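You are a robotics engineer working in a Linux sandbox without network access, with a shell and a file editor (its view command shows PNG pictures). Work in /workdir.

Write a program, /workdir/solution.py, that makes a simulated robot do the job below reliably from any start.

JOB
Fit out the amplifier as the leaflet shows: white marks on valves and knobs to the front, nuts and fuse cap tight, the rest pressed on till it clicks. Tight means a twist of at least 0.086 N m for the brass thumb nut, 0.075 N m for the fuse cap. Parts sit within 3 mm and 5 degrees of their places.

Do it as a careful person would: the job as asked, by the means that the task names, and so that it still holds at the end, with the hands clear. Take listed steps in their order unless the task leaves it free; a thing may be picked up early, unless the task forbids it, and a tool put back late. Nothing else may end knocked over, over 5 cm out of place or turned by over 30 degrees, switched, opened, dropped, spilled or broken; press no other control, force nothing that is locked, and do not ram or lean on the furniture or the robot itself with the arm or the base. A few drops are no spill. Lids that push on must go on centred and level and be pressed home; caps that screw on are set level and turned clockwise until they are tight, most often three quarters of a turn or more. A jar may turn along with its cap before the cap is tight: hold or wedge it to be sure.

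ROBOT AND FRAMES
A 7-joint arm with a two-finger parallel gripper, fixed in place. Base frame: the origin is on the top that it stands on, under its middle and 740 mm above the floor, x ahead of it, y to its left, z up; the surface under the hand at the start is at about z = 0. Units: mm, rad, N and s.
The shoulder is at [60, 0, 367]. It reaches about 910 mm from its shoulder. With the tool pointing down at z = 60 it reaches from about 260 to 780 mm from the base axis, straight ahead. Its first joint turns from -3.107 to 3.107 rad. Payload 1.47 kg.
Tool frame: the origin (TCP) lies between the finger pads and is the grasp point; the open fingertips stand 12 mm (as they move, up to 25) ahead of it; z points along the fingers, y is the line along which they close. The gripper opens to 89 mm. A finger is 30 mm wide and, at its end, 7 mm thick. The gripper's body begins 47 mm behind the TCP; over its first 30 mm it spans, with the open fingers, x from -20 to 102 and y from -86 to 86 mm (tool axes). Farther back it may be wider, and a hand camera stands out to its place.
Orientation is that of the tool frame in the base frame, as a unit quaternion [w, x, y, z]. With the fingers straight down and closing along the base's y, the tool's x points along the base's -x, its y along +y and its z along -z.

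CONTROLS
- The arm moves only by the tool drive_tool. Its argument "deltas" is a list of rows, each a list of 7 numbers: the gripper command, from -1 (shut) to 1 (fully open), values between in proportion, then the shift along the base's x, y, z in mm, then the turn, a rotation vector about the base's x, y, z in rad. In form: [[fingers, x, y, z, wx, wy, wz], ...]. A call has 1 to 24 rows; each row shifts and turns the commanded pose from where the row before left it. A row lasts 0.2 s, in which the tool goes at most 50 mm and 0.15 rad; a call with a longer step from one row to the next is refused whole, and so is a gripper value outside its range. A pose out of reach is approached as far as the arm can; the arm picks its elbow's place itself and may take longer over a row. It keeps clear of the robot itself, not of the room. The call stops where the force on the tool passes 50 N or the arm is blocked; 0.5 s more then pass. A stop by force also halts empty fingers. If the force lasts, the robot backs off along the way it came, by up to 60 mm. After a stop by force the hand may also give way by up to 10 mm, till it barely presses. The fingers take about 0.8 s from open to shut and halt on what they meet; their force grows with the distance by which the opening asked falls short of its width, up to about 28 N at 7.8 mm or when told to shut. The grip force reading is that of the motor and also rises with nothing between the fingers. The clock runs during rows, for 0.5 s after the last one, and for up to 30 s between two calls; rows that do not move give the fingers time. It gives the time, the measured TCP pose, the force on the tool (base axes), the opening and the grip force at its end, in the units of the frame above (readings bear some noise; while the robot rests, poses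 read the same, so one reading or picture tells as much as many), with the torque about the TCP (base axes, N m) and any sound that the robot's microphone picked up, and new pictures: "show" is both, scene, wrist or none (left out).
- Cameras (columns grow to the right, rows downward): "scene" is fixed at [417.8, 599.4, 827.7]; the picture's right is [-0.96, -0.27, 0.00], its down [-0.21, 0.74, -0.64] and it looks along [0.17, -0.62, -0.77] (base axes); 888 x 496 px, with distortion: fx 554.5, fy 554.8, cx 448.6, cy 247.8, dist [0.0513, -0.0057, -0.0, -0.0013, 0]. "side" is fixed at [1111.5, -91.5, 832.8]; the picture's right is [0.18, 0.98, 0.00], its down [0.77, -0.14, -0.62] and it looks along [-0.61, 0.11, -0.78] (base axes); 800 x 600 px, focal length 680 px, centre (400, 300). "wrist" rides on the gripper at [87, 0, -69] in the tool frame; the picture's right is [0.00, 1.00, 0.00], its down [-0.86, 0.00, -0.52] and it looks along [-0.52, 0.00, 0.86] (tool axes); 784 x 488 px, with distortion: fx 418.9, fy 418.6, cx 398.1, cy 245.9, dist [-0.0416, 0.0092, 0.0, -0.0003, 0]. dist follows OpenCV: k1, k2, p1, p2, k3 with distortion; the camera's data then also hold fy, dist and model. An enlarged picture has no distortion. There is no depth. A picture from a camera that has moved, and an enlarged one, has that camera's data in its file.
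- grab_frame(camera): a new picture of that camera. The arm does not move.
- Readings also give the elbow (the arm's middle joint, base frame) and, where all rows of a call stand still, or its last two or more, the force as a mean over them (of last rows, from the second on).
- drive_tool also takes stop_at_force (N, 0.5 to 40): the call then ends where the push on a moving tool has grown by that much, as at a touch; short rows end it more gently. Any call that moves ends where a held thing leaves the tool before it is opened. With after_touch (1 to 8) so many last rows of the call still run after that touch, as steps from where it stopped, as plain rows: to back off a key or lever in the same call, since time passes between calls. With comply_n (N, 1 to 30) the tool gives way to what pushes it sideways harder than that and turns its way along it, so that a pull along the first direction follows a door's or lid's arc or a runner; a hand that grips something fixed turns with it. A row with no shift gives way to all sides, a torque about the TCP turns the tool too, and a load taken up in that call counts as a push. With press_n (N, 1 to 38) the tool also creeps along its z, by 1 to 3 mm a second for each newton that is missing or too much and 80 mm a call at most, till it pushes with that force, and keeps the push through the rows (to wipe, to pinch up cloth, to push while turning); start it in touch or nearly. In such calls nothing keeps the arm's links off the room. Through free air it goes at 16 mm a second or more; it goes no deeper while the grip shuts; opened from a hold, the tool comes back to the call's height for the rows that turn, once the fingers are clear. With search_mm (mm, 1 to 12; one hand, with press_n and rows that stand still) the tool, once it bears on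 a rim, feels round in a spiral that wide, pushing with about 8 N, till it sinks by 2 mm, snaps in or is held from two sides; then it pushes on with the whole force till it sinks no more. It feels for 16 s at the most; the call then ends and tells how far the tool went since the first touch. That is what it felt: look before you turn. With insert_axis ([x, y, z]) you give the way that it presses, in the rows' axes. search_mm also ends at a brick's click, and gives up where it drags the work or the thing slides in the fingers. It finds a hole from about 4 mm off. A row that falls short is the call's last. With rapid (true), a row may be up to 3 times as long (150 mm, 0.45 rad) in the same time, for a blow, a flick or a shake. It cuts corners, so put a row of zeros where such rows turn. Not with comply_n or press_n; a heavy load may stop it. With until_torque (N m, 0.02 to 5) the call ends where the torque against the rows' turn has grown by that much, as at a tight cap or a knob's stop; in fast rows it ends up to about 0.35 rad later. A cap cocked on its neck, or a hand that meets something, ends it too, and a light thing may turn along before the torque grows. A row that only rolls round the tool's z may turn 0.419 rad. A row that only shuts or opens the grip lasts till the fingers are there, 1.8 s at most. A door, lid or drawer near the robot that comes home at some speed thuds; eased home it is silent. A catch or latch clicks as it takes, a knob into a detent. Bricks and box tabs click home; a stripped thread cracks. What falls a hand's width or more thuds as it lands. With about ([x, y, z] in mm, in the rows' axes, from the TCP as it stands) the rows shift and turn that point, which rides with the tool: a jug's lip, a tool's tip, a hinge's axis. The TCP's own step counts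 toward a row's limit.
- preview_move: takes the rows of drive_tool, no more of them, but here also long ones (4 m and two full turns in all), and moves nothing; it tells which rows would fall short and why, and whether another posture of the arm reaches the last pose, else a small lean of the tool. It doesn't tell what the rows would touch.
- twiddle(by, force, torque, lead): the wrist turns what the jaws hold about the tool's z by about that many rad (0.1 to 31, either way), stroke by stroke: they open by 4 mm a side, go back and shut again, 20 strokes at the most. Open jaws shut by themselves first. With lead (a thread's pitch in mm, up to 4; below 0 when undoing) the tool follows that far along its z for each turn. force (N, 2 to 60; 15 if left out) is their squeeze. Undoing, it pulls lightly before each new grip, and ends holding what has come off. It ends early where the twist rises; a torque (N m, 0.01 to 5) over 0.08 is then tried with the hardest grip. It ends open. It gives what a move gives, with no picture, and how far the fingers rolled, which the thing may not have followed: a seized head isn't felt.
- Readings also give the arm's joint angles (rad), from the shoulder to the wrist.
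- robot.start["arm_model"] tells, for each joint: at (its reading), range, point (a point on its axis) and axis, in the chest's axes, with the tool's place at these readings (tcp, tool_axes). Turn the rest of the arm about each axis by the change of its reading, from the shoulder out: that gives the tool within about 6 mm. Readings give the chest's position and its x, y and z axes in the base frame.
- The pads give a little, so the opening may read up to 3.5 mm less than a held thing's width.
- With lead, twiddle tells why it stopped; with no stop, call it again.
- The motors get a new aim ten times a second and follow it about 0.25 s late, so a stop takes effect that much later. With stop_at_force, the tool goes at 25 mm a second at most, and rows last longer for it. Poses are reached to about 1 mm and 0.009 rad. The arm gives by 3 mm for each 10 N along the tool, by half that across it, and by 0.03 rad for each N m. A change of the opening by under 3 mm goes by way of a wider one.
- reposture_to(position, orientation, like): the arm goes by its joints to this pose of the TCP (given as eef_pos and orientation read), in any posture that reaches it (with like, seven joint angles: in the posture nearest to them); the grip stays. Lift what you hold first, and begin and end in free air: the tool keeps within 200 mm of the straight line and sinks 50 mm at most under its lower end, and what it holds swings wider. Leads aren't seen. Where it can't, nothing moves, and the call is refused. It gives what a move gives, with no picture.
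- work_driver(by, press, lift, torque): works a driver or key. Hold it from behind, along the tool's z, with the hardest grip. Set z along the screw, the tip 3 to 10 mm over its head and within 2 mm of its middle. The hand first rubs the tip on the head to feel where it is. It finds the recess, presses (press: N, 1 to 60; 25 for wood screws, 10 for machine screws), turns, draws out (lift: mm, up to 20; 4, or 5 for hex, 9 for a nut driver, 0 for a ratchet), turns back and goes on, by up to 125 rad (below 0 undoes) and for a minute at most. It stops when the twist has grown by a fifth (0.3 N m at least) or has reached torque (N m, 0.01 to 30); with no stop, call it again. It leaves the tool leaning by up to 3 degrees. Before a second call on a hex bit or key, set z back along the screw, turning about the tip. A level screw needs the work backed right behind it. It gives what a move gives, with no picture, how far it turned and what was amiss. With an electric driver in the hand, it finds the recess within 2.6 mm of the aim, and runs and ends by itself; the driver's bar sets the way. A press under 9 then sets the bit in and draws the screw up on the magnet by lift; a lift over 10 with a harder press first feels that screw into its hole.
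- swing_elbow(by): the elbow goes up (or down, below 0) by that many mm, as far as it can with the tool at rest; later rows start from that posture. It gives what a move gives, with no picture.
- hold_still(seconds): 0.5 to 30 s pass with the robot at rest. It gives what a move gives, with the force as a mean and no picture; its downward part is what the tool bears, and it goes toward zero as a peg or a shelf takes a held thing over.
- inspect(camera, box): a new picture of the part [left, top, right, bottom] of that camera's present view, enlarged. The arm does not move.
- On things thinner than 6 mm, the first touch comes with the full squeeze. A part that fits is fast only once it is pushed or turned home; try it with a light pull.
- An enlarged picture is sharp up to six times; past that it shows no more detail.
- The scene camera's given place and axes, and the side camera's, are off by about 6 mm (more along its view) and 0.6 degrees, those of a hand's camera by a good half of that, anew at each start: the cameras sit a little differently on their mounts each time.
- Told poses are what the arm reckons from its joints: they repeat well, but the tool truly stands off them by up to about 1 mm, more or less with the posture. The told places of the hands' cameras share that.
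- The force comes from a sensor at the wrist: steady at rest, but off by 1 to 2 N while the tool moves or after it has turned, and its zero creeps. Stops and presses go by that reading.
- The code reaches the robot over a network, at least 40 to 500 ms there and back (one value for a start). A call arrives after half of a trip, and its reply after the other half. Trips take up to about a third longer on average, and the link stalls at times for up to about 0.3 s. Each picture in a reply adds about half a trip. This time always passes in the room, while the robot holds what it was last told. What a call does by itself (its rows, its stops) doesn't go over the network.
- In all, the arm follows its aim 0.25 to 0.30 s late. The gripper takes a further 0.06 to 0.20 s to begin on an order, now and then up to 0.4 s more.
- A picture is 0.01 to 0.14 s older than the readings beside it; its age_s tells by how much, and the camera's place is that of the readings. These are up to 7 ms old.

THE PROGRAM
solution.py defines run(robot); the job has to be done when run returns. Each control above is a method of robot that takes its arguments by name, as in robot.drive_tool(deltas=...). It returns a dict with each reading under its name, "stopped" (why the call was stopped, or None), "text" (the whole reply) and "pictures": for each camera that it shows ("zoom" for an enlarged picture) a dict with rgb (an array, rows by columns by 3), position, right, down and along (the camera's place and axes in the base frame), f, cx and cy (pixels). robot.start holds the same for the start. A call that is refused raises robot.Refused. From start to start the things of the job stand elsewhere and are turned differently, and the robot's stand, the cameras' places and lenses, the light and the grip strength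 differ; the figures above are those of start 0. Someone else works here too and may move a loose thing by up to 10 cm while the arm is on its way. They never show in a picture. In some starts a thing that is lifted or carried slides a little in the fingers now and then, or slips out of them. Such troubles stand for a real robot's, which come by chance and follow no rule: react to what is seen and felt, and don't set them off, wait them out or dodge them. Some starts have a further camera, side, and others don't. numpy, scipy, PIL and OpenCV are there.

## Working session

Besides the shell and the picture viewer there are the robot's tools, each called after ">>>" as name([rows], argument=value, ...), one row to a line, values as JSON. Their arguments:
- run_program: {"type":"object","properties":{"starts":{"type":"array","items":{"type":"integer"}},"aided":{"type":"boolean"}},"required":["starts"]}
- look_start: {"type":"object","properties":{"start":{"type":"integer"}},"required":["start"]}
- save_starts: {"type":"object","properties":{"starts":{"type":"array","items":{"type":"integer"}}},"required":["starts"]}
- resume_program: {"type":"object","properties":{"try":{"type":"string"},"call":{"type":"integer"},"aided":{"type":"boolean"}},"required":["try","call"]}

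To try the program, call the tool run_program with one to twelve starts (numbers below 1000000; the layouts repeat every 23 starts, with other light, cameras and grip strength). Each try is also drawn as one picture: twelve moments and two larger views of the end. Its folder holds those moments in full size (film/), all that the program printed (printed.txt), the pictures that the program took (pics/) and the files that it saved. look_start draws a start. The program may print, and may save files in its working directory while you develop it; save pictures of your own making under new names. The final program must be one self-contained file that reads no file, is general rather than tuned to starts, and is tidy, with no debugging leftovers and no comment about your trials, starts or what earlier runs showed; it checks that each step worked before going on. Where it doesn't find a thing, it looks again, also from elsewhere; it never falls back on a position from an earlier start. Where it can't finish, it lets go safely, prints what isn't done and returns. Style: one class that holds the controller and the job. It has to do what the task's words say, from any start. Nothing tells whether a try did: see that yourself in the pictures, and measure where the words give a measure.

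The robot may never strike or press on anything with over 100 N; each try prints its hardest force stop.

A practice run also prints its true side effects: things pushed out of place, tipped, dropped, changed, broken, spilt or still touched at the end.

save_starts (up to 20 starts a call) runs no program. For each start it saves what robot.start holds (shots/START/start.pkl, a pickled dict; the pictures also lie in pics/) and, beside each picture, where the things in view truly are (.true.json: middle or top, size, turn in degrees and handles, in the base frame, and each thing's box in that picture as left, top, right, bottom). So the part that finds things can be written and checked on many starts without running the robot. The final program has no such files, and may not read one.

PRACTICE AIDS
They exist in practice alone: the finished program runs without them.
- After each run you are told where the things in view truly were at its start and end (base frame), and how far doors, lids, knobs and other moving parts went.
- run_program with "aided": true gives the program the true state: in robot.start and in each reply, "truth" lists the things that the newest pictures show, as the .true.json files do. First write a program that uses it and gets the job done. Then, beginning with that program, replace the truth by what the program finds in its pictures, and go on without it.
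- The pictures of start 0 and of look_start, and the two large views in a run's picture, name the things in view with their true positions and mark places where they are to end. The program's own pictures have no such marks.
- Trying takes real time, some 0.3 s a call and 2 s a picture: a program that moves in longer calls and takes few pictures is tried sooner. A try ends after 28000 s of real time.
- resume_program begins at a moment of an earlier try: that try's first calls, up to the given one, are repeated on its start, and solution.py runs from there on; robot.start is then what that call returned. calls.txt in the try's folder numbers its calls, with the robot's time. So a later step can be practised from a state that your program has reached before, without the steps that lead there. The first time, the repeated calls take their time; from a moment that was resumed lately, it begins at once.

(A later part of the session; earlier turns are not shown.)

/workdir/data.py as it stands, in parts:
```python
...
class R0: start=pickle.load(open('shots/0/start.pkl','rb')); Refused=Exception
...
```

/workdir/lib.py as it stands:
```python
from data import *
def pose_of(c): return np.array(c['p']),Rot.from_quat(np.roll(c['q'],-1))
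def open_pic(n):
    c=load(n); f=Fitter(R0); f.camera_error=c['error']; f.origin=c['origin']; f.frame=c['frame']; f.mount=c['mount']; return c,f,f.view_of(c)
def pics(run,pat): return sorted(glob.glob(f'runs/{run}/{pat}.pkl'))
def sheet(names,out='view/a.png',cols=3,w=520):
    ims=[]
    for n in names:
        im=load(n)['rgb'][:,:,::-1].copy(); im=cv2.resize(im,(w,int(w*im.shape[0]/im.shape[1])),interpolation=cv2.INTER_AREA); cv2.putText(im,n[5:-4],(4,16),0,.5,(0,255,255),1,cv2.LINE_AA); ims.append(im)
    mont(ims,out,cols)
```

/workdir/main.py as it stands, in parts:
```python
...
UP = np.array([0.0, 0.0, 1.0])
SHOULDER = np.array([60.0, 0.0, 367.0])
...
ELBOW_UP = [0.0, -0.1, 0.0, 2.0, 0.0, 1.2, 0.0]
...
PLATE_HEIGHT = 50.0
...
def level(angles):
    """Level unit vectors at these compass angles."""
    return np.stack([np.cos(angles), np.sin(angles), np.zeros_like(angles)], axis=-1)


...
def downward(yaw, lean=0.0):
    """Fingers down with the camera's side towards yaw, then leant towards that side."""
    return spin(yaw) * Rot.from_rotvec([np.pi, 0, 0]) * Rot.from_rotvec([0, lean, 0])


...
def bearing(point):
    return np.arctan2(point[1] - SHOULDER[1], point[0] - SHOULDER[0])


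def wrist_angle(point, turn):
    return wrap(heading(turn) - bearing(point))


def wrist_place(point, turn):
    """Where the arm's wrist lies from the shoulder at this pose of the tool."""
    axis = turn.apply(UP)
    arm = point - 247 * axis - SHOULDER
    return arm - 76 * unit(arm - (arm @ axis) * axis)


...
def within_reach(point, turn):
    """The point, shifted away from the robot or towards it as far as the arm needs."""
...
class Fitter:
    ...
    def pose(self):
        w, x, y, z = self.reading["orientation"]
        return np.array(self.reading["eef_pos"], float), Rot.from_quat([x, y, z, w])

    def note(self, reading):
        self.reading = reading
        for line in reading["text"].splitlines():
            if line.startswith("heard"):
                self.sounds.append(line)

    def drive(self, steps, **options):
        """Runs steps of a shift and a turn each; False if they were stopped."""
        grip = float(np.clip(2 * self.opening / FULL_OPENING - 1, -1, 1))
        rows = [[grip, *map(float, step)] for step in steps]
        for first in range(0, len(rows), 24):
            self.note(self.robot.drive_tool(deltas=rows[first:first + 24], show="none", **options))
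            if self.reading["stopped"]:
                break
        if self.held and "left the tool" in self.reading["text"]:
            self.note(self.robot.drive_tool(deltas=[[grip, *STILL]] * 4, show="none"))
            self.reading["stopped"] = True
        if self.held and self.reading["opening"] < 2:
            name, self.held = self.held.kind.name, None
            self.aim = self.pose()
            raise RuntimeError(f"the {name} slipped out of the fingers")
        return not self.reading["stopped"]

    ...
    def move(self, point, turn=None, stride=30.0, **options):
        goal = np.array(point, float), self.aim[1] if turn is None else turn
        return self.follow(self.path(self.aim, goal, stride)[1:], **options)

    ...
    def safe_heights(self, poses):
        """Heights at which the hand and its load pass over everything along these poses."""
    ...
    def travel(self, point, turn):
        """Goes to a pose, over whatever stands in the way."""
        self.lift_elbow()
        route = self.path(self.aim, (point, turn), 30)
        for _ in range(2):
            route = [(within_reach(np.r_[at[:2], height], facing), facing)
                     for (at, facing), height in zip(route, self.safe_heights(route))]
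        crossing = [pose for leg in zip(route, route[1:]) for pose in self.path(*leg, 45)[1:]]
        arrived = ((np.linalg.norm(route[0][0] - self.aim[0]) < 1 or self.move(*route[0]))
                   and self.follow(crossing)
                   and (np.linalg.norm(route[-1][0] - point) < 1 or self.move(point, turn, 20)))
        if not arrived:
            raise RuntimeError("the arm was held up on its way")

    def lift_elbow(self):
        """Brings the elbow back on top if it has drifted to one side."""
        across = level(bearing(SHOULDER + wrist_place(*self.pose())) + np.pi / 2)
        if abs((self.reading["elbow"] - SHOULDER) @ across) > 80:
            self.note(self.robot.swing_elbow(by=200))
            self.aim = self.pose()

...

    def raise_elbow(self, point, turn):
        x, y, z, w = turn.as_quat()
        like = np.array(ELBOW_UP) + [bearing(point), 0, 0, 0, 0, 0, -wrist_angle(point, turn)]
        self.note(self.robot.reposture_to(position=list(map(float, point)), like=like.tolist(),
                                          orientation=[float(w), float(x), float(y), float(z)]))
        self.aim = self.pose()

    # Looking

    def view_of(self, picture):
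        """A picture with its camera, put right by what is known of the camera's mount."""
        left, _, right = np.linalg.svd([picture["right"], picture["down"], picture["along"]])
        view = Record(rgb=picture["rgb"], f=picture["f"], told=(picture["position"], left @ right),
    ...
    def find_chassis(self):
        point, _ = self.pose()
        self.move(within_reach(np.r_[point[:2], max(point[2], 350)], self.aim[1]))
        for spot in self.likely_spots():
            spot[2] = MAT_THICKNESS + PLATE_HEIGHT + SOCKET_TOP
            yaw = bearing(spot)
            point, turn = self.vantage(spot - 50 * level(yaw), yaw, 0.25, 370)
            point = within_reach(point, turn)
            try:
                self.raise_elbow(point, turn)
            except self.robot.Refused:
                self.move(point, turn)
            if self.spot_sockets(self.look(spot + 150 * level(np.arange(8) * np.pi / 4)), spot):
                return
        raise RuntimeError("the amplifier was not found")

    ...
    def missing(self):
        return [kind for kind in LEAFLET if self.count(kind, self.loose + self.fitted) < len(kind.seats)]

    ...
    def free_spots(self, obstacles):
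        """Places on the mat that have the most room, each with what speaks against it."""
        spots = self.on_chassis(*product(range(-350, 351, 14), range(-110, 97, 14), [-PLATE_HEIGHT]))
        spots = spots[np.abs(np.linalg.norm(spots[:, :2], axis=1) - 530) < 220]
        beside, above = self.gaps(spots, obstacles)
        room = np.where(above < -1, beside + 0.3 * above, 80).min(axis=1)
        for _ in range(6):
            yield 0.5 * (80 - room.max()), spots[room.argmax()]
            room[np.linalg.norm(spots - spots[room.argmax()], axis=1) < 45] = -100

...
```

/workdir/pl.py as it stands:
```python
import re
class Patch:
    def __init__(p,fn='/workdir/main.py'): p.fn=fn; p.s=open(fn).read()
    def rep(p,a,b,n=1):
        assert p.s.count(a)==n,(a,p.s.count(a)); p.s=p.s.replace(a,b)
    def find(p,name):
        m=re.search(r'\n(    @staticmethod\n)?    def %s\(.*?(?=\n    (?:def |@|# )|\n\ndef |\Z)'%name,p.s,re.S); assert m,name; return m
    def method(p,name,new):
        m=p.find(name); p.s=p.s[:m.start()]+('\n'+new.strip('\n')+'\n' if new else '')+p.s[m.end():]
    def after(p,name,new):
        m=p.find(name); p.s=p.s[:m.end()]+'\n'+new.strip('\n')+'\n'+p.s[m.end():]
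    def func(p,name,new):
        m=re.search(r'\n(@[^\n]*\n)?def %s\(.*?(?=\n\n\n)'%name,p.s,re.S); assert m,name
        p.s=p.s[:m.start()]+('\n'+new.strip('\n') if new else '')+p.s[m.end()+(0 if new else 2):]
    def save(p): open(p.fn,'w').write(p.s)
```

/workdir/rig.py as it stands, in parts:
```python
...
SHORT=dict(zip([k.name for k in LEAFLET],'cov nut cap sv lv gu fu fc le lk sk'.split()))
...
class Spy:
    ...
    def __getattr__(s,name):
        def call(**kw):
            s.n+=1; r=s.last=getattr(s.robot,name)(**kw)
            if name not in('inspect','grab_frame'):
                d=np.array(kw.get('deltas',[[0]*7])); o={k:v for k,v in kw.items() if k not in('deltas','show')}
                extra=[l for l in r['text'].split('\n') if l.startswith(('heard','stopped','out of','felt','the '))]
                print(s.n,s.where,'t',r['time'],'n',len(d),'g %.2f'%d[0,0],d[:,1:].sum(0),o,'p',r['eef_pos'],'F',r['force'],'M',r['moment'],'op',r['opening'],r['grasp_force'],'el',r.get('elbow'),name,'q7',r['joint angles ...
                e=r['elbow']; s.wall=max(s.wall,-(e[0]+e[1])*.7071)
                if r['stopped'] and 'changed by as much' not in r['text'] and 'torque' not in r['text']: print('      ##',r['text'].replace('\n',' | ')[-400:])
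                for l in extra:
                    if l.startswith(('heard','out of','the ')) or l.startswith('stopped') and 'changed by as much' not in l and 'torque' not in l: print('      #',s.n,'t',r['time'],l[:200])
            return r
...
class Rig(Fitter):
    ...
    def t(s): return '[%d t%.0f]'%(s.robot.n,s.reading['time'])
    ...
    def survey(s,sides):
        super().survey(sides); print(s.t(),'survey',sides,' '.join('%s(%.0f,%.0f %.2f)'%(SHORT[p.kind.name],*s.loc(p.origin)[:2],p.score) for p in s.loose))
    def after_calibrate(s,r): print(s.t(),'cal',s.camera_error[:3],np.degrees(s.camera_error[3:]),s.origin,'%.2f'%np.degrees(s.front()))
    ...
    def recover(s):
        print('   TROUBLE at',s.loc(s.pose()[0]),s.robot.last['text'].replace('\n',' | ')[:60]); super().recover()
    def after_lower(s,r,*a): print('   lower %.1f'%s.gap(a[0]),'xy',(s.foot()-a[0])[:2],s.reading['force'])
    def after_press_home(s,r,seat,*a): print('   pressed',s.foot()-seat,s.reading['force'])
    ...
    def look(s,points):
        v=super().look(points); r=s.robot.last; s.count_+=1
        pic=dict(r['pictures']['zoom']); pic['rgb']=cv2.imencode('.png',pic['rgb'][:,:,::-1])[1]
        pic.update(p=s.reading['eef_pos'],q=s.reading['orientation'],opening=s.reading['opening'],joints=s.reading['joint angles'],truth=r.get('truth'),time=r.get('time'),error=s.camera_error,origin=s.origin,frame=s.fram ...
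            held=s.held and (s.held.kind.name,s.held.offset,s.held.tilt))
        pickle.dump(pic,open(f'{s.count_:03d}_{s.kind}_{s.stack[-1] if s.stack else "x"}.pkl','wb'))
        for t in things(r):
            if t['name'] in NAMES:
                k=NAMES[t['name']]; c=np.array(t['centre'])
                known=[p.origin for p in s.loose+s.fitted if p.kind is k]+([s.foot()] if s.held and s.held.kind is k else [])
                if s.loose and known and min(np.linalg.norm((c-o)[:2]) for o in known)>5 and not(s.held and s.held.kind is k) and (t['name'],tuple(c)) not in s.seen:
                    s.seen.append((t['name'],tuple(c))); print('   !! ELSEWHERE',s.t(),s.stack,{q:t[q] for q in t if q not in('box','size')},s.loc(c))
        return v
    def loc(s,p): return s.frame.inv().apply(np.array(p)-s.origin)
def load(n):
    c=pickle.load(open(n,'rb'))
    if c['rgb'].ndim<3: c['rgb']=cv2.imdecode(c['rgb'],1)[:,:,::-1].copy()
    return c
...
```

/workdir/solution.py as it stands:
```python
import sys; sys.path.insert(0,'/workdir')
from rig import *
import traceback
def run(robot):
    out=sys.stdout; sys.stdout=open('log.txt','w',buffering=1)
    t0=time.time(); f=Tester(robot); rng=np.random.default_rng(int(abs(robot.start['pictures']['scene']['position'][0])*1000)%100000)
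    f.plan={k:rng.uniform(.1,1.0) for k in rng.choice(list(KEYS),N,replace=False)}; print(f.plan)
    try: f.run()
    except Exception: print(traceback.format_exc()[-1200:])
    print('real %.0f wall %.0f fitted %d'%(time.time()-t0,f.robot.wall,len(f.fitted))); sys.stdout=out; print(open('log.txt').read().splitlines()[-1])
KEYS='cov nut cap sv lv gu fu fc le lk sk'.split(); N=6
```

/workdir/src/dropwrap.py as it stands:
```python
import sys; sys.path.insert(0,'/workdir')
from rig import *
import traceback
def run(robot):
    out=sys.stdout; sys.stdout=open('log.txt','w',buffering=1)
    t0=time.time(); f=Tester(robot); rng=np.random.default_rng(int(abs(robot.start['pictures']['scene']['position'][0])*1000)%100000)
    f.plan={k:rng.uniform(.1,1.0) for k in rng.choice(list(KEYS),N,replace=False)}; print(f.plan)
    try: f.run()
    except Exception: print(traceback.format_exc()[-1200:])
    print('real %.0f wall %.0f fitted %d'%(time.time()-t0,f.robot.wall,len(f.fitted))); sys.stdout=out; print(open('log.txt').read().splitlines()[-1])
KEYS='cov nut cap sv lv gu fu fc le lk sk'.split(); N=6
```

```bash
cd /workdir && awk '$1>=374 && $1<=392 || $1>=455 && $1<=470' runs/027_start1/trace.txt | sed -e 's/drive_tool//' -e 's/take.approach.//' | cut -c1-290; grep "^      #" runs/027_start1/log.txt | grep -v snap | head -8 | cut -c1-420
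```

```text
374 shift/put_back t 670.2 n 5 g -1.00 [ 0.  0. 25.  0. -0. -0.] {'stop_at_force': 20} p [344.7, 308.7, 93.6] F [0.3, -0.2, -0.6] M [0.02, 0.06, -0.01] op 29.2 25.8 el [149.9, 168.1, 595.9]  q7 0.239 []
375 shift/put_back/hover/travel t 676.1 n 24 g -1.00 [ -9.64  17.39 -28.65  -1.07  -0.81  -1.82] {} p [335.0, 325.6, 64.6] F [0.9, -0.1, -0.5] M [0.0, 0.05, -0.08] op 29.2 25.7 el [125.9, 290.0, 354.0]  q7 2.478 []
377 shift/put_back/hover t 678.5 n 4 g -1.00 [  0.45  -0.35 -17.78  -0.     0.     0.  ] {'stop_at_force': 4} p [335.3, 325.0, 46.6] F [0.1, 0.0, -0.4] M [0.02, 0.0, -0.03] op 29.2 26.0 el [131.1, 288.0, 342.0]  q7 2.496 []
379 shift/put_back/lower t 681.0 n 6 g -1.00 [ 0.08  0.47 -8.86 -0.01  0.    0.  ] {'stop_at_force': 3} p [335.0, 325.7, 42.9] F [-0.2, 0.1, 0.7] M [-0.01, 0.02, 0.0] op 29.2 26.7 el [133.0, 286.9, 337.0]  q7 2.496 ["stopped in row 5: the force on the tool changed by as much as was asked; 
380 shift/put_back/release t 682.6 n 1 g -0.16 [0. 0. 0. 0. 0. 0.] {} p [335.0, 325.6, 42.9] F [0.2, 0.2, 0.2] M [0.0, 0.02, -0.02] op 37.3 0.0 el [133.0, 286.9, 337.0]  q7 2.496 []
381 shift t 684.9 n 7 g -0.16 [ 0.    0.   55.35  0.    0.    0.  ] {} p [335.3, 325.3, 97.8] F [-0.2, -0.1, 0.0] M [0.01, 0.0, 0.02] op 37.3 0.0 el [114.2, 293.1, 369.9]  q7 2.423 []
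382 travel t 686.7 n 1 g 0.00 [0 0 0 0 0 0] {'by': 200} p [335.2, 325.8, 97.7] F [0.1, 0.3, 0.0] M [-0.03, 0.02, 0.0] op 37.3 0.0 el [173.1, 271.0, 418.1] swing_elbow q7 2.74 ['out of reach, approached as far as the arm can: row 1']
383 travel t 692.5 n 24 g -0.05 [ -54.13 -125.4    60.7     0.13    0.35    2.92] {} p [282.9, 206.4, 159.3] F [-0.7, -0.5, -0.3] M [0.08, -0.07, -0.02] op 42.5 0.0 el [112.0, -90.1, 646.0]  q7 2.421 ["out of reach, approached as far as the arm can: row 24 (row 24: the arm would meet the r
384 travel t 693.6 n 16 g -0.05 [-36.09 -83.6  -57.7   -0.27  -0.15   1.95] {} p [282.6, 206.4, 159.1] F [-0.8, -0.6, -0.2] M [0.08, -0.07, -0.03] op 42.5 0.0 el [111.9, -89.2, 646.0]  q7 2.421 ["out of reach, approached as far as the arm can: row 1 (row 1: the arm would meet the robot's b
385  t 695.0 n 1 g 0.14 [0. 0. 0. 0. 0. 0.] {} p [282.6, 206.4, 159.1] F [-0.7, -0.6, 0.1] M [0.06, -0.06, -0.03] op 50.4 0.0 el [111.9, -89.2, 646.0]  q7 2.421 []
386  t 697.1 n 6 g 0.14 [ 0.  0. 60.  0.  0.  0.] {} p [282.2, 206.3, 218.9] F [-0.4, -0.3, -0.2] M [0.04, -0.05, -0.01] op 50.4 0.1 el [48.0, -95.1, 649.0]  q7 2.255 []
387 scan/travel t 698.4 n 2 g 1.00 [23.46 21.77  0.    0.   -0.    0.  ] {} p [306.8, 228.3, 218.7] F [-0.8, -0.8, 0.0] M [0.09, -0.09, -0.03] op 88.7 0.1 el [80.0, -76.9, 653.8]  q7 2.244 []
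388 scan/travel t 700.5 n 7 g 1.00 [ 41.16 -36.68  58.32  -0.37   0.37  -0.39] {} p [348.9, 208.5, 259.8] F [-0.7, -0.4, -0.3] M [0.05, -0.11, 0.0] op 88.7 0.0 el [100.1, 25.0, 661.2]  q7 2.939 ['out of reach, approached as far as the arm can: row 6 (row 6: joint 3, 5 at its end (1 is at t
389  t 701.7 n 1 g 1.00 [0. 0. 0. 0. 0. 0.] {} p [348.8, 208.5, 259.9] F [-0.8, -0.1, 0.0] M [0.01, -0.11, -0.01] op 88.7 0.0 el [100.1, 25.0, 661.2]  q7 2.941 []
390  t 704.0 n 6 g 1.00 [ 0.  0. 60.  0.  0.  0.] {} p [349.8, 207.9, 319.8] F [-0.8, -0.6, -0.3] M [0.09, -0.11, 0.01] op 88.7 0.1 el [85.9, 12.0, 663.0]  q7 2.971 []
391 scan/travel t 705.1 n 1 g 1.00 [19.48 14.02  0.    0.    0.    0.  ] {} p [369.0, 221.7, 319.9] F [-0.5, -0.3, -0.5] M [0.05, -0.08, -0.01] op 88.7 0.1 el [103.0, 28.0, 660.1]  q7 2.958 []
392 scan/travel t 706.2 n 2 g 1.00 [-21.42 -30.43 -42.68  -0.12   0.11  -0.12] {} p [360.4, 210.0, 305.3] F [-0.2, -1.2, 1.0] M [0.13, -0.01, 0.02] op 88.7 0.1 el [105.0, 28.1, 659.9]  q7 2.981 ['out of reach, approached as far as the arm can: row 1 (row 1: joint 3, 5 at its end (1 is at t
455 press_on t 810.5 n 6 g -0.14 [ 0.  0. 46.  0.  0.  0.] {} p [393.0, 4.6, 148.4] F [-0.1, 0.2, 0.0] M [-0.05, -0.03, 0.0] op 38.3 0.1 el [206.0, 75.0, 615.1]  q7 1.766 []
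457 travel t 814.3 n 10 g -0.01 [ 242.8  -152.64    3.23    0.05   -0.1    -0.6 ] {} p [632.0, -146.3, 150.9] F [-0.1, -0.4, -0.6] M [0.05, -0.04, 0.0] op 43.6 0.1 el [355.0, -29.1, 398.0]  q7 2.199 ['out of reach, approached as far as the arm can: row 10 (row 10: joint 1 at its end (1 is 
458  t 815.6 n 1 g 0.16 [0. 0. 0. 0. 0. 0.] {} p [633.2, -146.6, 150.9] F [-0.2, 0.1, -0.3] M [-0.01, -0.05, 0.01] op 51.7 0.0 el [355.0, -29.9, 398.0]  q7 2.203 []
459  t 817.3 n 6 g 0.16 [ 0.  0. 60.  0.  0.  0.] {} p [632.1, -146.2, 184.6] F [-0.1, 0.2, -0.2] M [-0.04, -0.02, 0.01] op 51.7 0.0 el [354.0, -30.0, 401.8]  q7 2.21 ['out of reach, approached as far as the arm can: row 4 (row 4: joint 1 at its end (1 is at the shoulder); short by 6.0 mm 
460 scan/travel t 819.6 n 7 g 1.00 [-30.08 -18.61 102.78  -0.02  -0.41  -0.49] {} p [601.9, -164.7, 287.6] F [0.3, 0.0, -0.6] M [-0.03, -0.02, -0.01] op 88.4 0.0 el [313.9, 101.0, 484.0]  q7 2.129 []
462 scan/travel t 822.3 n 1 g 0.00 [0 0 0 0 0 0] {'by': 200} p [602.1, -164.7, 289.0] F [0.4, 0.1, 0.2] M [-0.01, 0.06, -0.03] op 88.4 0.0 el [231.9, 3.0, 610.0] swing_elbow q7 2.576 ['out of reach, approached as far as the arm can: row 1']
463 scan/travel t 823.8 n 3 g 1.00 [-24.09 -82.7   -1.62  -0.     0.01  -0.16] {} p [578.0, -247.3, 286.2] F [-0.1, -0.2, -0.1] M [0.0, -0.04, 0.02] op 88.4 0.0 el [257.0, 0.0, 591.1]  q7 2.405 []
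465 scan/travel t 825.7 n 1 g 0.00 [0 0 0 0 0 0] {'by': 200} p [578.0, -247.3, 286.3] F [0.1, 0.4, -0.2] M [-0.06, -0.01, -0.03] op 88.4 0.1 el [250.0, -8.9, 596.0] swing_elbow q7 2.47 ['out of reach, approached as far as the arm can: row 1']
466 scan/travel t 828.1 n 6 g 1.00 [ 50.04 164.46   1.08  -0.    -0.01   0.31] {} p [627.8, -83.2, 287.6] F [0.1, -0.2, -0.2] M [0.0, -0.02, 0.02] op 88.4 0.2 el [244.0, 51.9, 594.9]  q7 2.419 []
468 travel t 834.7 n 6 g -0.01 [   7.93  -65.32 -145.95   -0.01    0.42    0.33] {} p [634.4, -146.0, 140.7] F [-0.3, 0.3, -0.3] M [-0.04, -0.06, 0.01] op 43.6 0.0 el [356.1, -27.0, 385.1]  q7 2.197 []
469 travel t 835.8 n 1 g -0.01 [ 0.72 -1.17 -9.4   0.    0.   -0.  ] {} p [634.7, -146.3, 141.6] F [-0.3, 0.2, -0.4] M [-0.02, -0.07, 0.0] op 43.9 0.0 el [356.0, -26.8, 386.2]  q7 2.196 ['out of reach, approached as far as the arm can: row 1 (row 1: joint 1 at its end (1 is at the shoulder
470  t 837.1 n 1 g 0.17 [0. 0. 0. 0. 0. 0.] {} p [634.7, -146.2, 141.6] F [-0.2, 0.1, -0.2] M [0.0, -0.04, 0.0] op 52.0 0.0 el [356.0, -26.8, 386.2]  q7 2.196 []
      # 21 t 32.6 out of reach, approached as far as the arm can: row 1
      # 30 t 47.6 out of reach, approached as far as the arm can: row 1
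      # 313 t 541.7 heard: thud
      # 348 t 616.9 out of reach, approached as far as the arm can: row 1
      # 351 t 621.9 out of reach, approached as far as the arm can: row 1
      # 359 t 648.6 out of reach, approached as far as the arm can: row 1
      # 382 t 686.7 out of reach, approached as far as the arm can: row 1
      # 383 t 692.5 out of reach, approached as far as the arm can: row 24 (row 24: the arm would meet the robot's body; short by 6.0 mm and 0.122 rad)
```

```bash
cd /workdir && cat > t42.py <<'E'
from lib import *
Q=[]
for run in sorted(glob.glob('runs/02[45]*'))[:7]:
    q=np.array([pickle.load(open(n,'rb'))['joints'] for n in sorted(glob.glob(run+'/[0-9]*.pkl'))])
    if len(q): print(run,q.min(0),q.max(0))
for n in sorted(glob.glob('runs/027_start1/[0-9]*.pkl'))[38:85:2]:
    c=pickle.load(open(n,'rb')); print(c['call'],n[16:-4],np.array(c['joints']))
print(R0.start['arm_model'] if isinstance(R0.start['arm_model'],str) else [(j['range']) for j in R0.start['arm_model']['joints']])
E
python3 t42.py
```

```text
runs/024_start11 [-0.94 -0.9  -0.3   0.74 -0.86  0.15 -2.91] [0.67 1.38 1.03 2.95 0.98 1.18 1.84]
runs/024_start12 [-0.82 -0.66 -0.53  0.7  -0.86  0.1  -2.92] [1.01 1.4  0.85 2.95 0.96 1.1  1.85]
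runs/024_start14 [-1.   -0.91 -0.31  0.67 -0.85  0.18 -2.9 ] [0.58 1.41 1.39 2.96 0.99 1.19 1.8 ]
runs/024_start15 [-0.69 -0.68 -0.34  0.73 -0.87  0.17 -2.9 ] [0.4  1.39 0.88 2.95 1.05 1.09 1.82]
runs/024_start16 [-0.99 -0.92 -0.43  0.58 -0.85  0.1  -2.9 ] [0.41 1.48 1.04 2.95 0.98 1.2  1.82]
runs/024_start19 [-1.12 -0.77 -0.27  0.71 -0.85  0.17 -2.9 ] [0.54 1.41 1.03 2.95 0.99 1.09 1.81]
runs/024_start21 [-2.65 -0.56 -0.56  0.65 -0.91  0.1  -2.92] [0.63 1.42 2.68 2.96 1.09 1.08 1.85]
206 039_nut_measure_hold [-0.72  0.07  0.6   2.56 -0.08  0.52 -2.59]
304 041_cap_sight [-0.2  -0.07  0.51  2.95 -0.09  0.35 -0.56]
311 043_cap_measure_hold [-0.36  0.07  0.57  2.92 -0.45  0.29 -0.31]
321 045_cap_scan [-0.57  0.12  0.13  2.25 -0.03  0.23  0.02]
325 047_cap_search [-0.47  0.1   0.17  2.28 -0.05  0.21  0.03]
330 049_cap_identify [-0.81  0.19  0.42  2.34  0.02  0.59 -1.2 ]
353 051_cap_identify [-1.77 -0.26  2.68  2.54  0.39  0.28 -0.29]
358 053_cap_identify [-1.05 -0.47  1.94  2.41  0.56  0.69  1.7 ]
378 055_cap_measure_hold [-1.67 -1.55  2.24  0.96  0.45  2.01  2.5 ]
399 057_cap_scan [-1.67 -0.41  1.67  2.08 -2.62 -0.98  2.6 ]
405 059_cap_sight [-2.29 -0.43  2.57  2.47 -2.56 -0.62 -0.15]
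411 061_cap_measure_hold [-2.27 -0.51  2.53  2.48 -2.43 -0.59 -0.29]
417 063_cap_measure_hold [-2.91 -1.02  2.14  1.74 -1.9  -1.14  0.9 ]
427 065_cap_seems_seated [-2.87 -1.    2.07  1.73 -1.92 -1.21  0.93]
434 067_cap_sight [-1.62 -1.02  2.17  1.95 -1.98 -0.87  2.24]
441 069_cap_measure_hold [-2.47 -0.47  2.31  2.23 -2.56 -0.66  1.77]
450 071_cap_measure_hold [-2.53 -0.53  2.36  2.24 -2.48 -0.61  1.68]
461 073_sv_scan [-2.57 -1.18  1.47  1.78 -1.52 -1.27  2.13]
467 075_sv_scan [-2.63 -0.59  2.12  1.67 -2.23 -0.73  2.42]
476 077_sv_scan [-2.92 -0.61  2.09  1.67 -2.19 -0.76  2.4 ]
484 079_sv_scan [-2.57 -1.21  1.44  1.78 -1.5  -1.3   2.13]
489 081_sv_scan [-2.64 -0.59  2.14  1.67 -2.24 -0.73  2.43]
497 083_sv_scan [-2.98 -0.56  2.2   1.66 -2.3  -0.71  2.48]
504 085_sv_scan [-2.58 -1.21  1.45  1.78 -1.5  -1.3   2.14]Traceback (most recent call last):
  File "/workdir/t42.py", line 8, in <module>
    print(R0.start['arm_model'] if isinstance(R0.start['arm_model'],str) else [(j['range']) for j in R0.start['arm_model']['joints']])
                                                                                                     ~~~~~~~~~~~~~~~~~~~~~^^^^^^^^^^
KeyError: 'joints'
```

```bash
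cd /workdir && python3 - <<'E'
from pl import *
p=Patch()
p.method('lift_elbow','''
    def mend_posture(self):
        """Unwinds the arm if its joints have drifted, and brings the elbow back on top."""
        across = level(bearing(SHOULDER + wrist_place(*self.pose())) + np.pi / 2)
        if np.abs(self.reading["joint angles"][2:5:2]).max() > (2.0 if self.held else 1.3):
            self.move(np.r_[self.aim[0][:2], self.safe_heights([self.aim])[0]])
            self.move(within_reach(np.r_[self.aim[0][:2], max(300, self.aim[0][2])], self.aim[1]))
            yaw = bearing(self.aim[0])
            self.raise_elbow(SHOULDER + 430 * level(yaw) - 40 * UP, downward(yaw))
        elif abs((self.reading["elbow"] - SHOULDER) @ across) > 80:
            self.note(self.robot.swing_elbow(by=200))
            self.aim = self.pose()
''')
p.rep("self.lift_elbow()","self.mend_posture()")
p.method('raise_elbow','''
    def raise_elbow(self, point, turn):
        """Goes to a pose in free air, in the arm's plain posture if it can."""
        x, y, z, w = turn.as_quat()
        like = np.array(ELBOW_UP) + [bearing(point), 0, 0, 0, 0, 0, -wrist_angle(point, turn)]
        try:
            self.note(self.robot.reposture_to(position=list(map(float, point)), like=like.tolist(),
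                                              orientation=[float(w), float(x), float(y), float(z)]))
            self.aim = self.pose()
        except self.robot.Refused:
            self.move(point, turn)
''')
p.rep("""            point = within_reach(point, turn)
            try:
                self.raise_elbow(point, turn)
            except self.robot.Refused:
                self.move(point, turn)
""","""            self.raise_elbow(within_reach(point, turn), turn)
""")
p.rep("product(range(-350, 351, 14), range(-110, 97, 14), [-PLATE_HEIGHT])","product(range(-336, 337, 14), range(-100, 83, 14), [-PLATE_HEIGHT])")
p.save()
s=open('rig.py').read()
s=s.replace("""        super().survey(sides); print(s.t(),'survey',sides,' '.join('%s(%.0f,%.0f %.2f)'%(SHORT[p.kind.name],*s.loc(p.origin)[:2],p.score) for p in s.loose))""",
"""        old=[p.origin for p in s.loose]; super().survey(sides)
        print(s.t(),'survey',len(s.loose),'min %.2f'%min([p.score for p in s.loose]+[1]),'missing',[k.name for k in s.missing()],' '.join('%s(%.0f,%.0f %.2f)'%(SHORT[p.kind.name],*s.loc(p.origin)[:2],p.score) for p in s.loose if old and min(np.linalg.norm(p.origin-o) for o in old)>3))
    def raise_elbow(s,*a):
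        q=s.reading['joint angles']; super().raise_elbow(*a)
        if s.origin is not None: print(s.t(),'reposture',q,'->',s.reading['joint angles'])""")
s=s.replace("'q7',r['joint angles'][6]","'q',r['joint angles']")
s=s.replace("print('   TROUBLE at',s.loc(s.pose()[0]),s.robot.last['text'].replace('\\n',' | ')[:60])","print('   TROUBLE',s.t(),'at',s.loc(s.pose()[0]))")
s=s.replace("{q:t[q] for q in t if q not in('box','size')},s.loc(c))","t['name'],s.loc(c),t.get('tilt'))").replace("'   !! ELSEWHERE',s.t(),s.stack,","'   !!',s.t(),")
open('rig.py','w').write(s)
s=open('src/dropwrap.py').read().replace("{k:rng.uniform(.1,1.0)","{str(k):round(rng.uniform(.1,1.0),2)"); open('src/dropwrap.py','w').write(s)
s=open('brief.sh').read().replace("|cal \\[|","|cal \\[|tighten 0\\.0[0-4]|"); open('brief.sh','w').write(s)
E
python3 -c "import rig" && cp src/dropwrap.py solution.py; cat brief.sh; rm -rf runs/025_*/pics runs/024_*/pics; df -h /workdir | tail -1
```

```text
#!/bin/bash
# unusual lines of the logs
for f in "$@"; do echo "=== $f"; grep -v -E "^   (lower|grasp|pressed)|^   hold.*fit \[ ?0\. |  seat \(|   mark -?[01]\.|  BA|snap|it sank and bears|out of reach|cal \[|tighten 0\.0[0-4]|tighten 0\.(1[3-9]|[2-9])" $f/log.txt | awk '/ == /{h=$0; next} {if(h){print h; h=""} print}' | cut -c1-${W:-210}; done
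/dev/vda        252G  5.8G   76G   8% /
```

>>> run_program(starts=[2,3,23,26], aided=true)

```text
start 2: the program ran to its end; ended at 1041 s after 497 calls; force stops 0; side effects: none; picture: runs/028_start2/film.png
truly, at the start (base frame, mm): transformer cover middle [583.0, -215.0, 36.0], turned 138.0 degrees; long fuse middle [711.0, -74.0, 28.0], turned 135.0 degrees; brass thumb nut middle [640.0, -279.0, 19.0], turned 135.0 degrees; blue can capacitor middle [297.0, 64.0, 36.0], turned 135.0 degrees; small valve middle [636.0, -148.0, 53.0], turned 170.0 degrees; large valve middle [687.0, -199.0, 64.0], turned 114.0 degrees; valve guard middle [750.0, -254.0, 50.0], turned 135.0 degrees; brass thumb nut middle [679.0, -318.0, 19.0], turned 135.0 degrees; blue can capacitor middle [244.0, 117.0, 36.0], turned 135.0 degrees; small valve middle [368.0, 120.0, 53.0], turned 85.0 degrees; large valve middle [317.0, 171.0, 64.0], turned 165.0 degrees; valve guard middle [262.0, 233.0, 50.0], turned 135.0 degrees; fuse cap middle [757.0, -120.0, 24.0], turned 135.0 degrees; red lamp lens middle [803.0, -166.0, 20.0], turned 135.0 degrees; large volume knob middle [435.0, 202.0, 22.0], turned 175.0 degrees; small input knob middle [382.0, 255.0, 21.0], turned 110.0 degrees
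truly, at the end (base frame, mm): transformer cover middle [457.0, -59.0, 86.0], turned 135.0 degrees; long fuse middle [711.0, -74.0, 28.0], turned 135.0 degrees; brass thumb nut middle [472.0, -75.0, 116.0], turned -32.0 degrees; blue can capacitor middle [520.0, -123.0, 86.0], turned 124.0 degrees; small valve middle [574.0, -156.0, 27.0], turned 131.0 degrees; large valve middle [687.0, -199.0, 64.0], turned 114.0 degrees; valve guard middle [750.0, -254.0, 50.0], turned 135.0 degrees; brass thumb nut middle [441.0, -44.0, 116.0], turned -148.0 degrees; blue can capacitor middle [393.0, 4.0, 86.0], turned -5.0 degrees; small valve middle [368.0, 120.0, 53.0], turned 85.0 degrees; large valve middle [317.0, 171.0, 64.0], turned 165.0 degrees; valve guard middle [262.0, 233.0, 50.0], turned 135.0 degrees; fuse cap middle [757.0, -120.0, 24.0], turned 135.0 degrees; red lamp lens middle [803.0, -166.0, 20.0], turned 135.0 degrees; large volume knob middle [435.0, 202.0, 22.0], turned 175.0 degrees; small input knob middle [382.0, 255.0, 21.0], turned 110.0 degrees
real 1377 wall 58 fitted 5

start 3: the program ran to its end; ended at 957 s after 623 calls; force stops 0; side effects: none; picture: runs/028_start3/film.png
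truly, at the start (base frame, mm): transformer cover middle [583.0, -215.0, 36.0], turned 138.0 degrees; long fuse middle [711.0, -74.0, 28.0], turned 135.0 degrees; brass thumb nut middle [640.0, -279.0, 19.0], turned 135.0 degrees; blue can capacitor middle [297.0, 64.0, 36.0], turned 135.0 degrees; small valve middle [636.0, -148.0, 53.0], turned 170.0 degrees; large valve middle [687.0, -199.0, 64.0], turned 114.0 degrees; valve guard middle [750.0, -254.0, 50.0], turned 135.0 degrees; brass thumb nut middle [679.0, -318.0, 19.0], turned 135.0 degrees; blue can capacitor middle [244.0, 117.0, 36.0], turned 135.0 degrees; small valve middle [368.0, 120.0, 53.0], turned 85.0 degrees; large valve middle [317.0, 171.0, 64.0], turned 165.0 degrees; valve guard middle [262.0, 233.0, 50.0], turned 135.0 degrees; fuse cap middle [757.0, -120.0, 24.0], turned 135.0 degrees; red lamp lens middle [803.0, -166.0, 20.0], turned 135.0 degrees; large volume knob middle [435.0, 202.0, 22.0], turned 175.0 degrees; small input knob middle [382.0, 255.0, 21.0], turned 110.0 degrees
truly, at the end (base frame, mm): transformer cover middle [457.0, -60.0, 86.0], turned -45.0 degrees; long fuse middle [711.0, -74.0, 28.0], turned 135.0 degrees; brass thumb nut middle [472.0, -75.0, 116.0], turned 152.0 degrees; blue can capacitor middle [520.0, -123.0, 86.0], turned 175.0 degrees; small valve middle [523.0, -37.0, 103.0], turned 135.0 degrees; large valve middle [564.0, -79.0, 114.0], turned 135.0 degrees; valve guard middle [616.0, -151.0, 56.0], turned -147.0 degrees; brass thumb nut middle [441.0, -44.0, 116.0], turned -149.0 degrees; blue can capacitor middle [393.0, 4.0, 86.0], turned -5.0 degrees; small valve middle [479.0, 7.0, 103.0], turned 135.0 degrees; large valve middle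 [437.0, 48.0, 114.0], turned 136.0 degrees; valve guard middle [262.0, 233.0, 50.0], turned 135.0 degrees; fuse cap middle [757.0, -120.0, 24.0], turned 135.0 degrees; red lamp lens middle [803.0, -166.0, 20.0], turned 135.0 degrees; large volume knob middle [435.0, 202.0, 22.0], turned 175.0 degrees; small input knob middle [382.0, 255.0, 21.0], turned 110.0 degrees
real 1311 wall 21 fitted 9

start 23: the program ran to its end; ended at 2700 s after 1260 calls; force stops 0; side effects: none; picture: runs/028_start23/film.png
truly, at the start (base frame, mm): transformer cover middle [583.0, -215.0, 36.0], turned 138.0 degrees; long fuse middle [711.0, -74.0, 28.0], turned 135.0 degrees; brass thumb nut middle [640.0, -279.0, 19.0], turned 135.0 degrees; blue can capacitor middle [297.0, 64.0, 36.0], turned 135.0 degrees; small valve middle [636.0, -148.0, 53.0], turned 170.0 degrees; large valve middle [687.0, -199.0, 64.0], turned 114.0 degrees; valve guard middle [750.0, -254.0, 50.0], turned 135.0 degrees; brass thumb nut middle [679.0, -318.0, 19.0], turned 135.0 degrees; blue can capacitor middle [244.0, 117.0, 36.0], turned 135.0 degrees; small valve middle [368.0, 120.0, 53.0], turned 85.0 degrees; large valve middle [317.0, 171.0, 64.0], turned 165.0 degrees; valve guard middle [262.0, 233.0, 50.0], turned 135.0 degrees; fuse cap middle [757.0, -120.0, 24.0], turned 135.0 degrees; red lamp lens middle [803.0, -166.0, 20.0], turned 135.0 degrees; large volume knob middle [435.0, 202.0, 22.0], turned 175.0 degrees; small input knob middle [382.0, 255.0, 21.0], turned 110.0 degrees
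truly, at the end (base frame, mm): transformer cover middle [456.0, -60.0, 86.0], turned 135.0 degrees; long fuse middle [617.0, -48.0, 78.0], turned 137.0 degrees; brass thumb nut middle [472.0, -75.0, 116.0], turned -139.0 degrees; blue can capacitor middle [520.0, -123.0, 86.0], turned 124.0 degrees; small valve middle [522.0, -37.0, 103.0], turned 135.0 degrees; large valve middle [564.0, -79.0, 114.0], turned 135.0 degrees; valve guard middle [564.0, -79.0, 100.0], turned -115.0 degrees; brass thumb nut middle [441.0, -44.0, 116.0], turned -154.0 degrees; blue can capacitor middle [393.0, 4.0, 86.0], turned 5.0 degrees; small valve middle [479.0, 7.0, 103.0], turned 135.0 degrees; large valve middle [437.0, 48.0, 114.0], turned 136.0 degrees; valve guard middle [437.0, 48.0, 100.0], turned 85.0 degrees; fuse cap middle [757.0, -120.0, 24.0], turned 135.0 degrees; red lamp lens middle [803.0, -166.0, 20.0], turned 135.0 degrees; large volume knob middle [435.0, 202.0, 22.0], turned 175.0 degrees; small input knob middle [382.0, 255.0, 21.0], turned 110.0 degrees
real 3429 wall 120 fitted 11

start 26: the program ran to its end; ended at 1555 s after 685 calls; force stops 0; side effects: none; picture: runs/028_start26/film.png
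truly, at the start (base frame, mm): transformer cover middle [583.0, -215.0, 36.0], turned 138.0 degrees; long fuse middle [711.0, -74.0, 28.0], turned 135.0 degrees; brass thumb nut middle [640.0, -279.0, 19.0], turned 135.0 degrees; blue can capacitor middle [297.0, 64.0, 36.0], turned 135.0 degrees; small valve middle [636.0, -148.0, 53.0], turned 170.0 degrees; large valve middle [687.0, -199.0, 64.0], turned 114.0 degrees; valve guard middle [750.0, -254.0, 50.0], turned 135.0 degrees; brass thumb nut middle [679.0, -318.0, 19.0], turned 135.0 degrees; blue can capacitor middle [244.0, 117.0, 36.0], turned 135.0 degrees; small valve middle [368.0, 120.0, 53.0], turned 85.0 degrees; large valve middle [317.0, 171.0, 64.0], turned 165.0 degrees; valve guard middle [262.0, 233.0, 50.0], turned 135.0 degrees; fuse cap middle [757.0, -120.0, 24.0], turned 135.0 degrees; red lamp lens middle [803.0, -166.0, 20.0], turned 135.0 degrees; large volume knob middle [435.0, 202.0, 22.0], turned 175.0 degrees; small input knob middle [382.0, 255.0, 21.0], turned 110.0 degrees
truly, at the end (base frame, mm): transformer cover middle [630.0, -243.0, 44.0], turned -40.0 degrees; long fuse middle [711.0, -74.0, 28.0], turned 135.0 degrees; brass thumb nut middle [640.0, -279.0, 19.0], turned 135.0 degrees; blue can capacitor middle [297.0, 64.0, 36.0], turned 135.0 degrees; small valve middle [636.0, -148.0, 53.0], turned 170.0 degrees; large valve middle [687.0, -199.0, 64.0], turned 114.0 degrees; valve guard middle [750.0, -254.0, 50.0], turned 135.0 degrees; brass thumb nut middle [679.0, -318.0, 19.0], turned 135.0 degrees; blue can capacitor middle [244.0, 117.0, 36.0], turned 135.0 degrees; small valve middle [368.0, 120.0, 53.0], turned 85.0 degrees; large valve middle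 [317.0, 171.0, 64.0], turned 165.0 degrees; valve guard middle [262.0, 233.0, 50.0], turned 135.0 degrees; fuse cap middle [757.0, -120.0, 24.0], turned 135.0 degrees; red lamp lens middle [803.0, -166.0, 20.0], turned 135.0 degrees; large volume knob middle [435.0, 202.0, 22.0], turned 175.0 degrees; small input knob middle [382.0, 255.0, 21.0], turned 110.0 degrees
real 1821 wall 62 fitted 0
```

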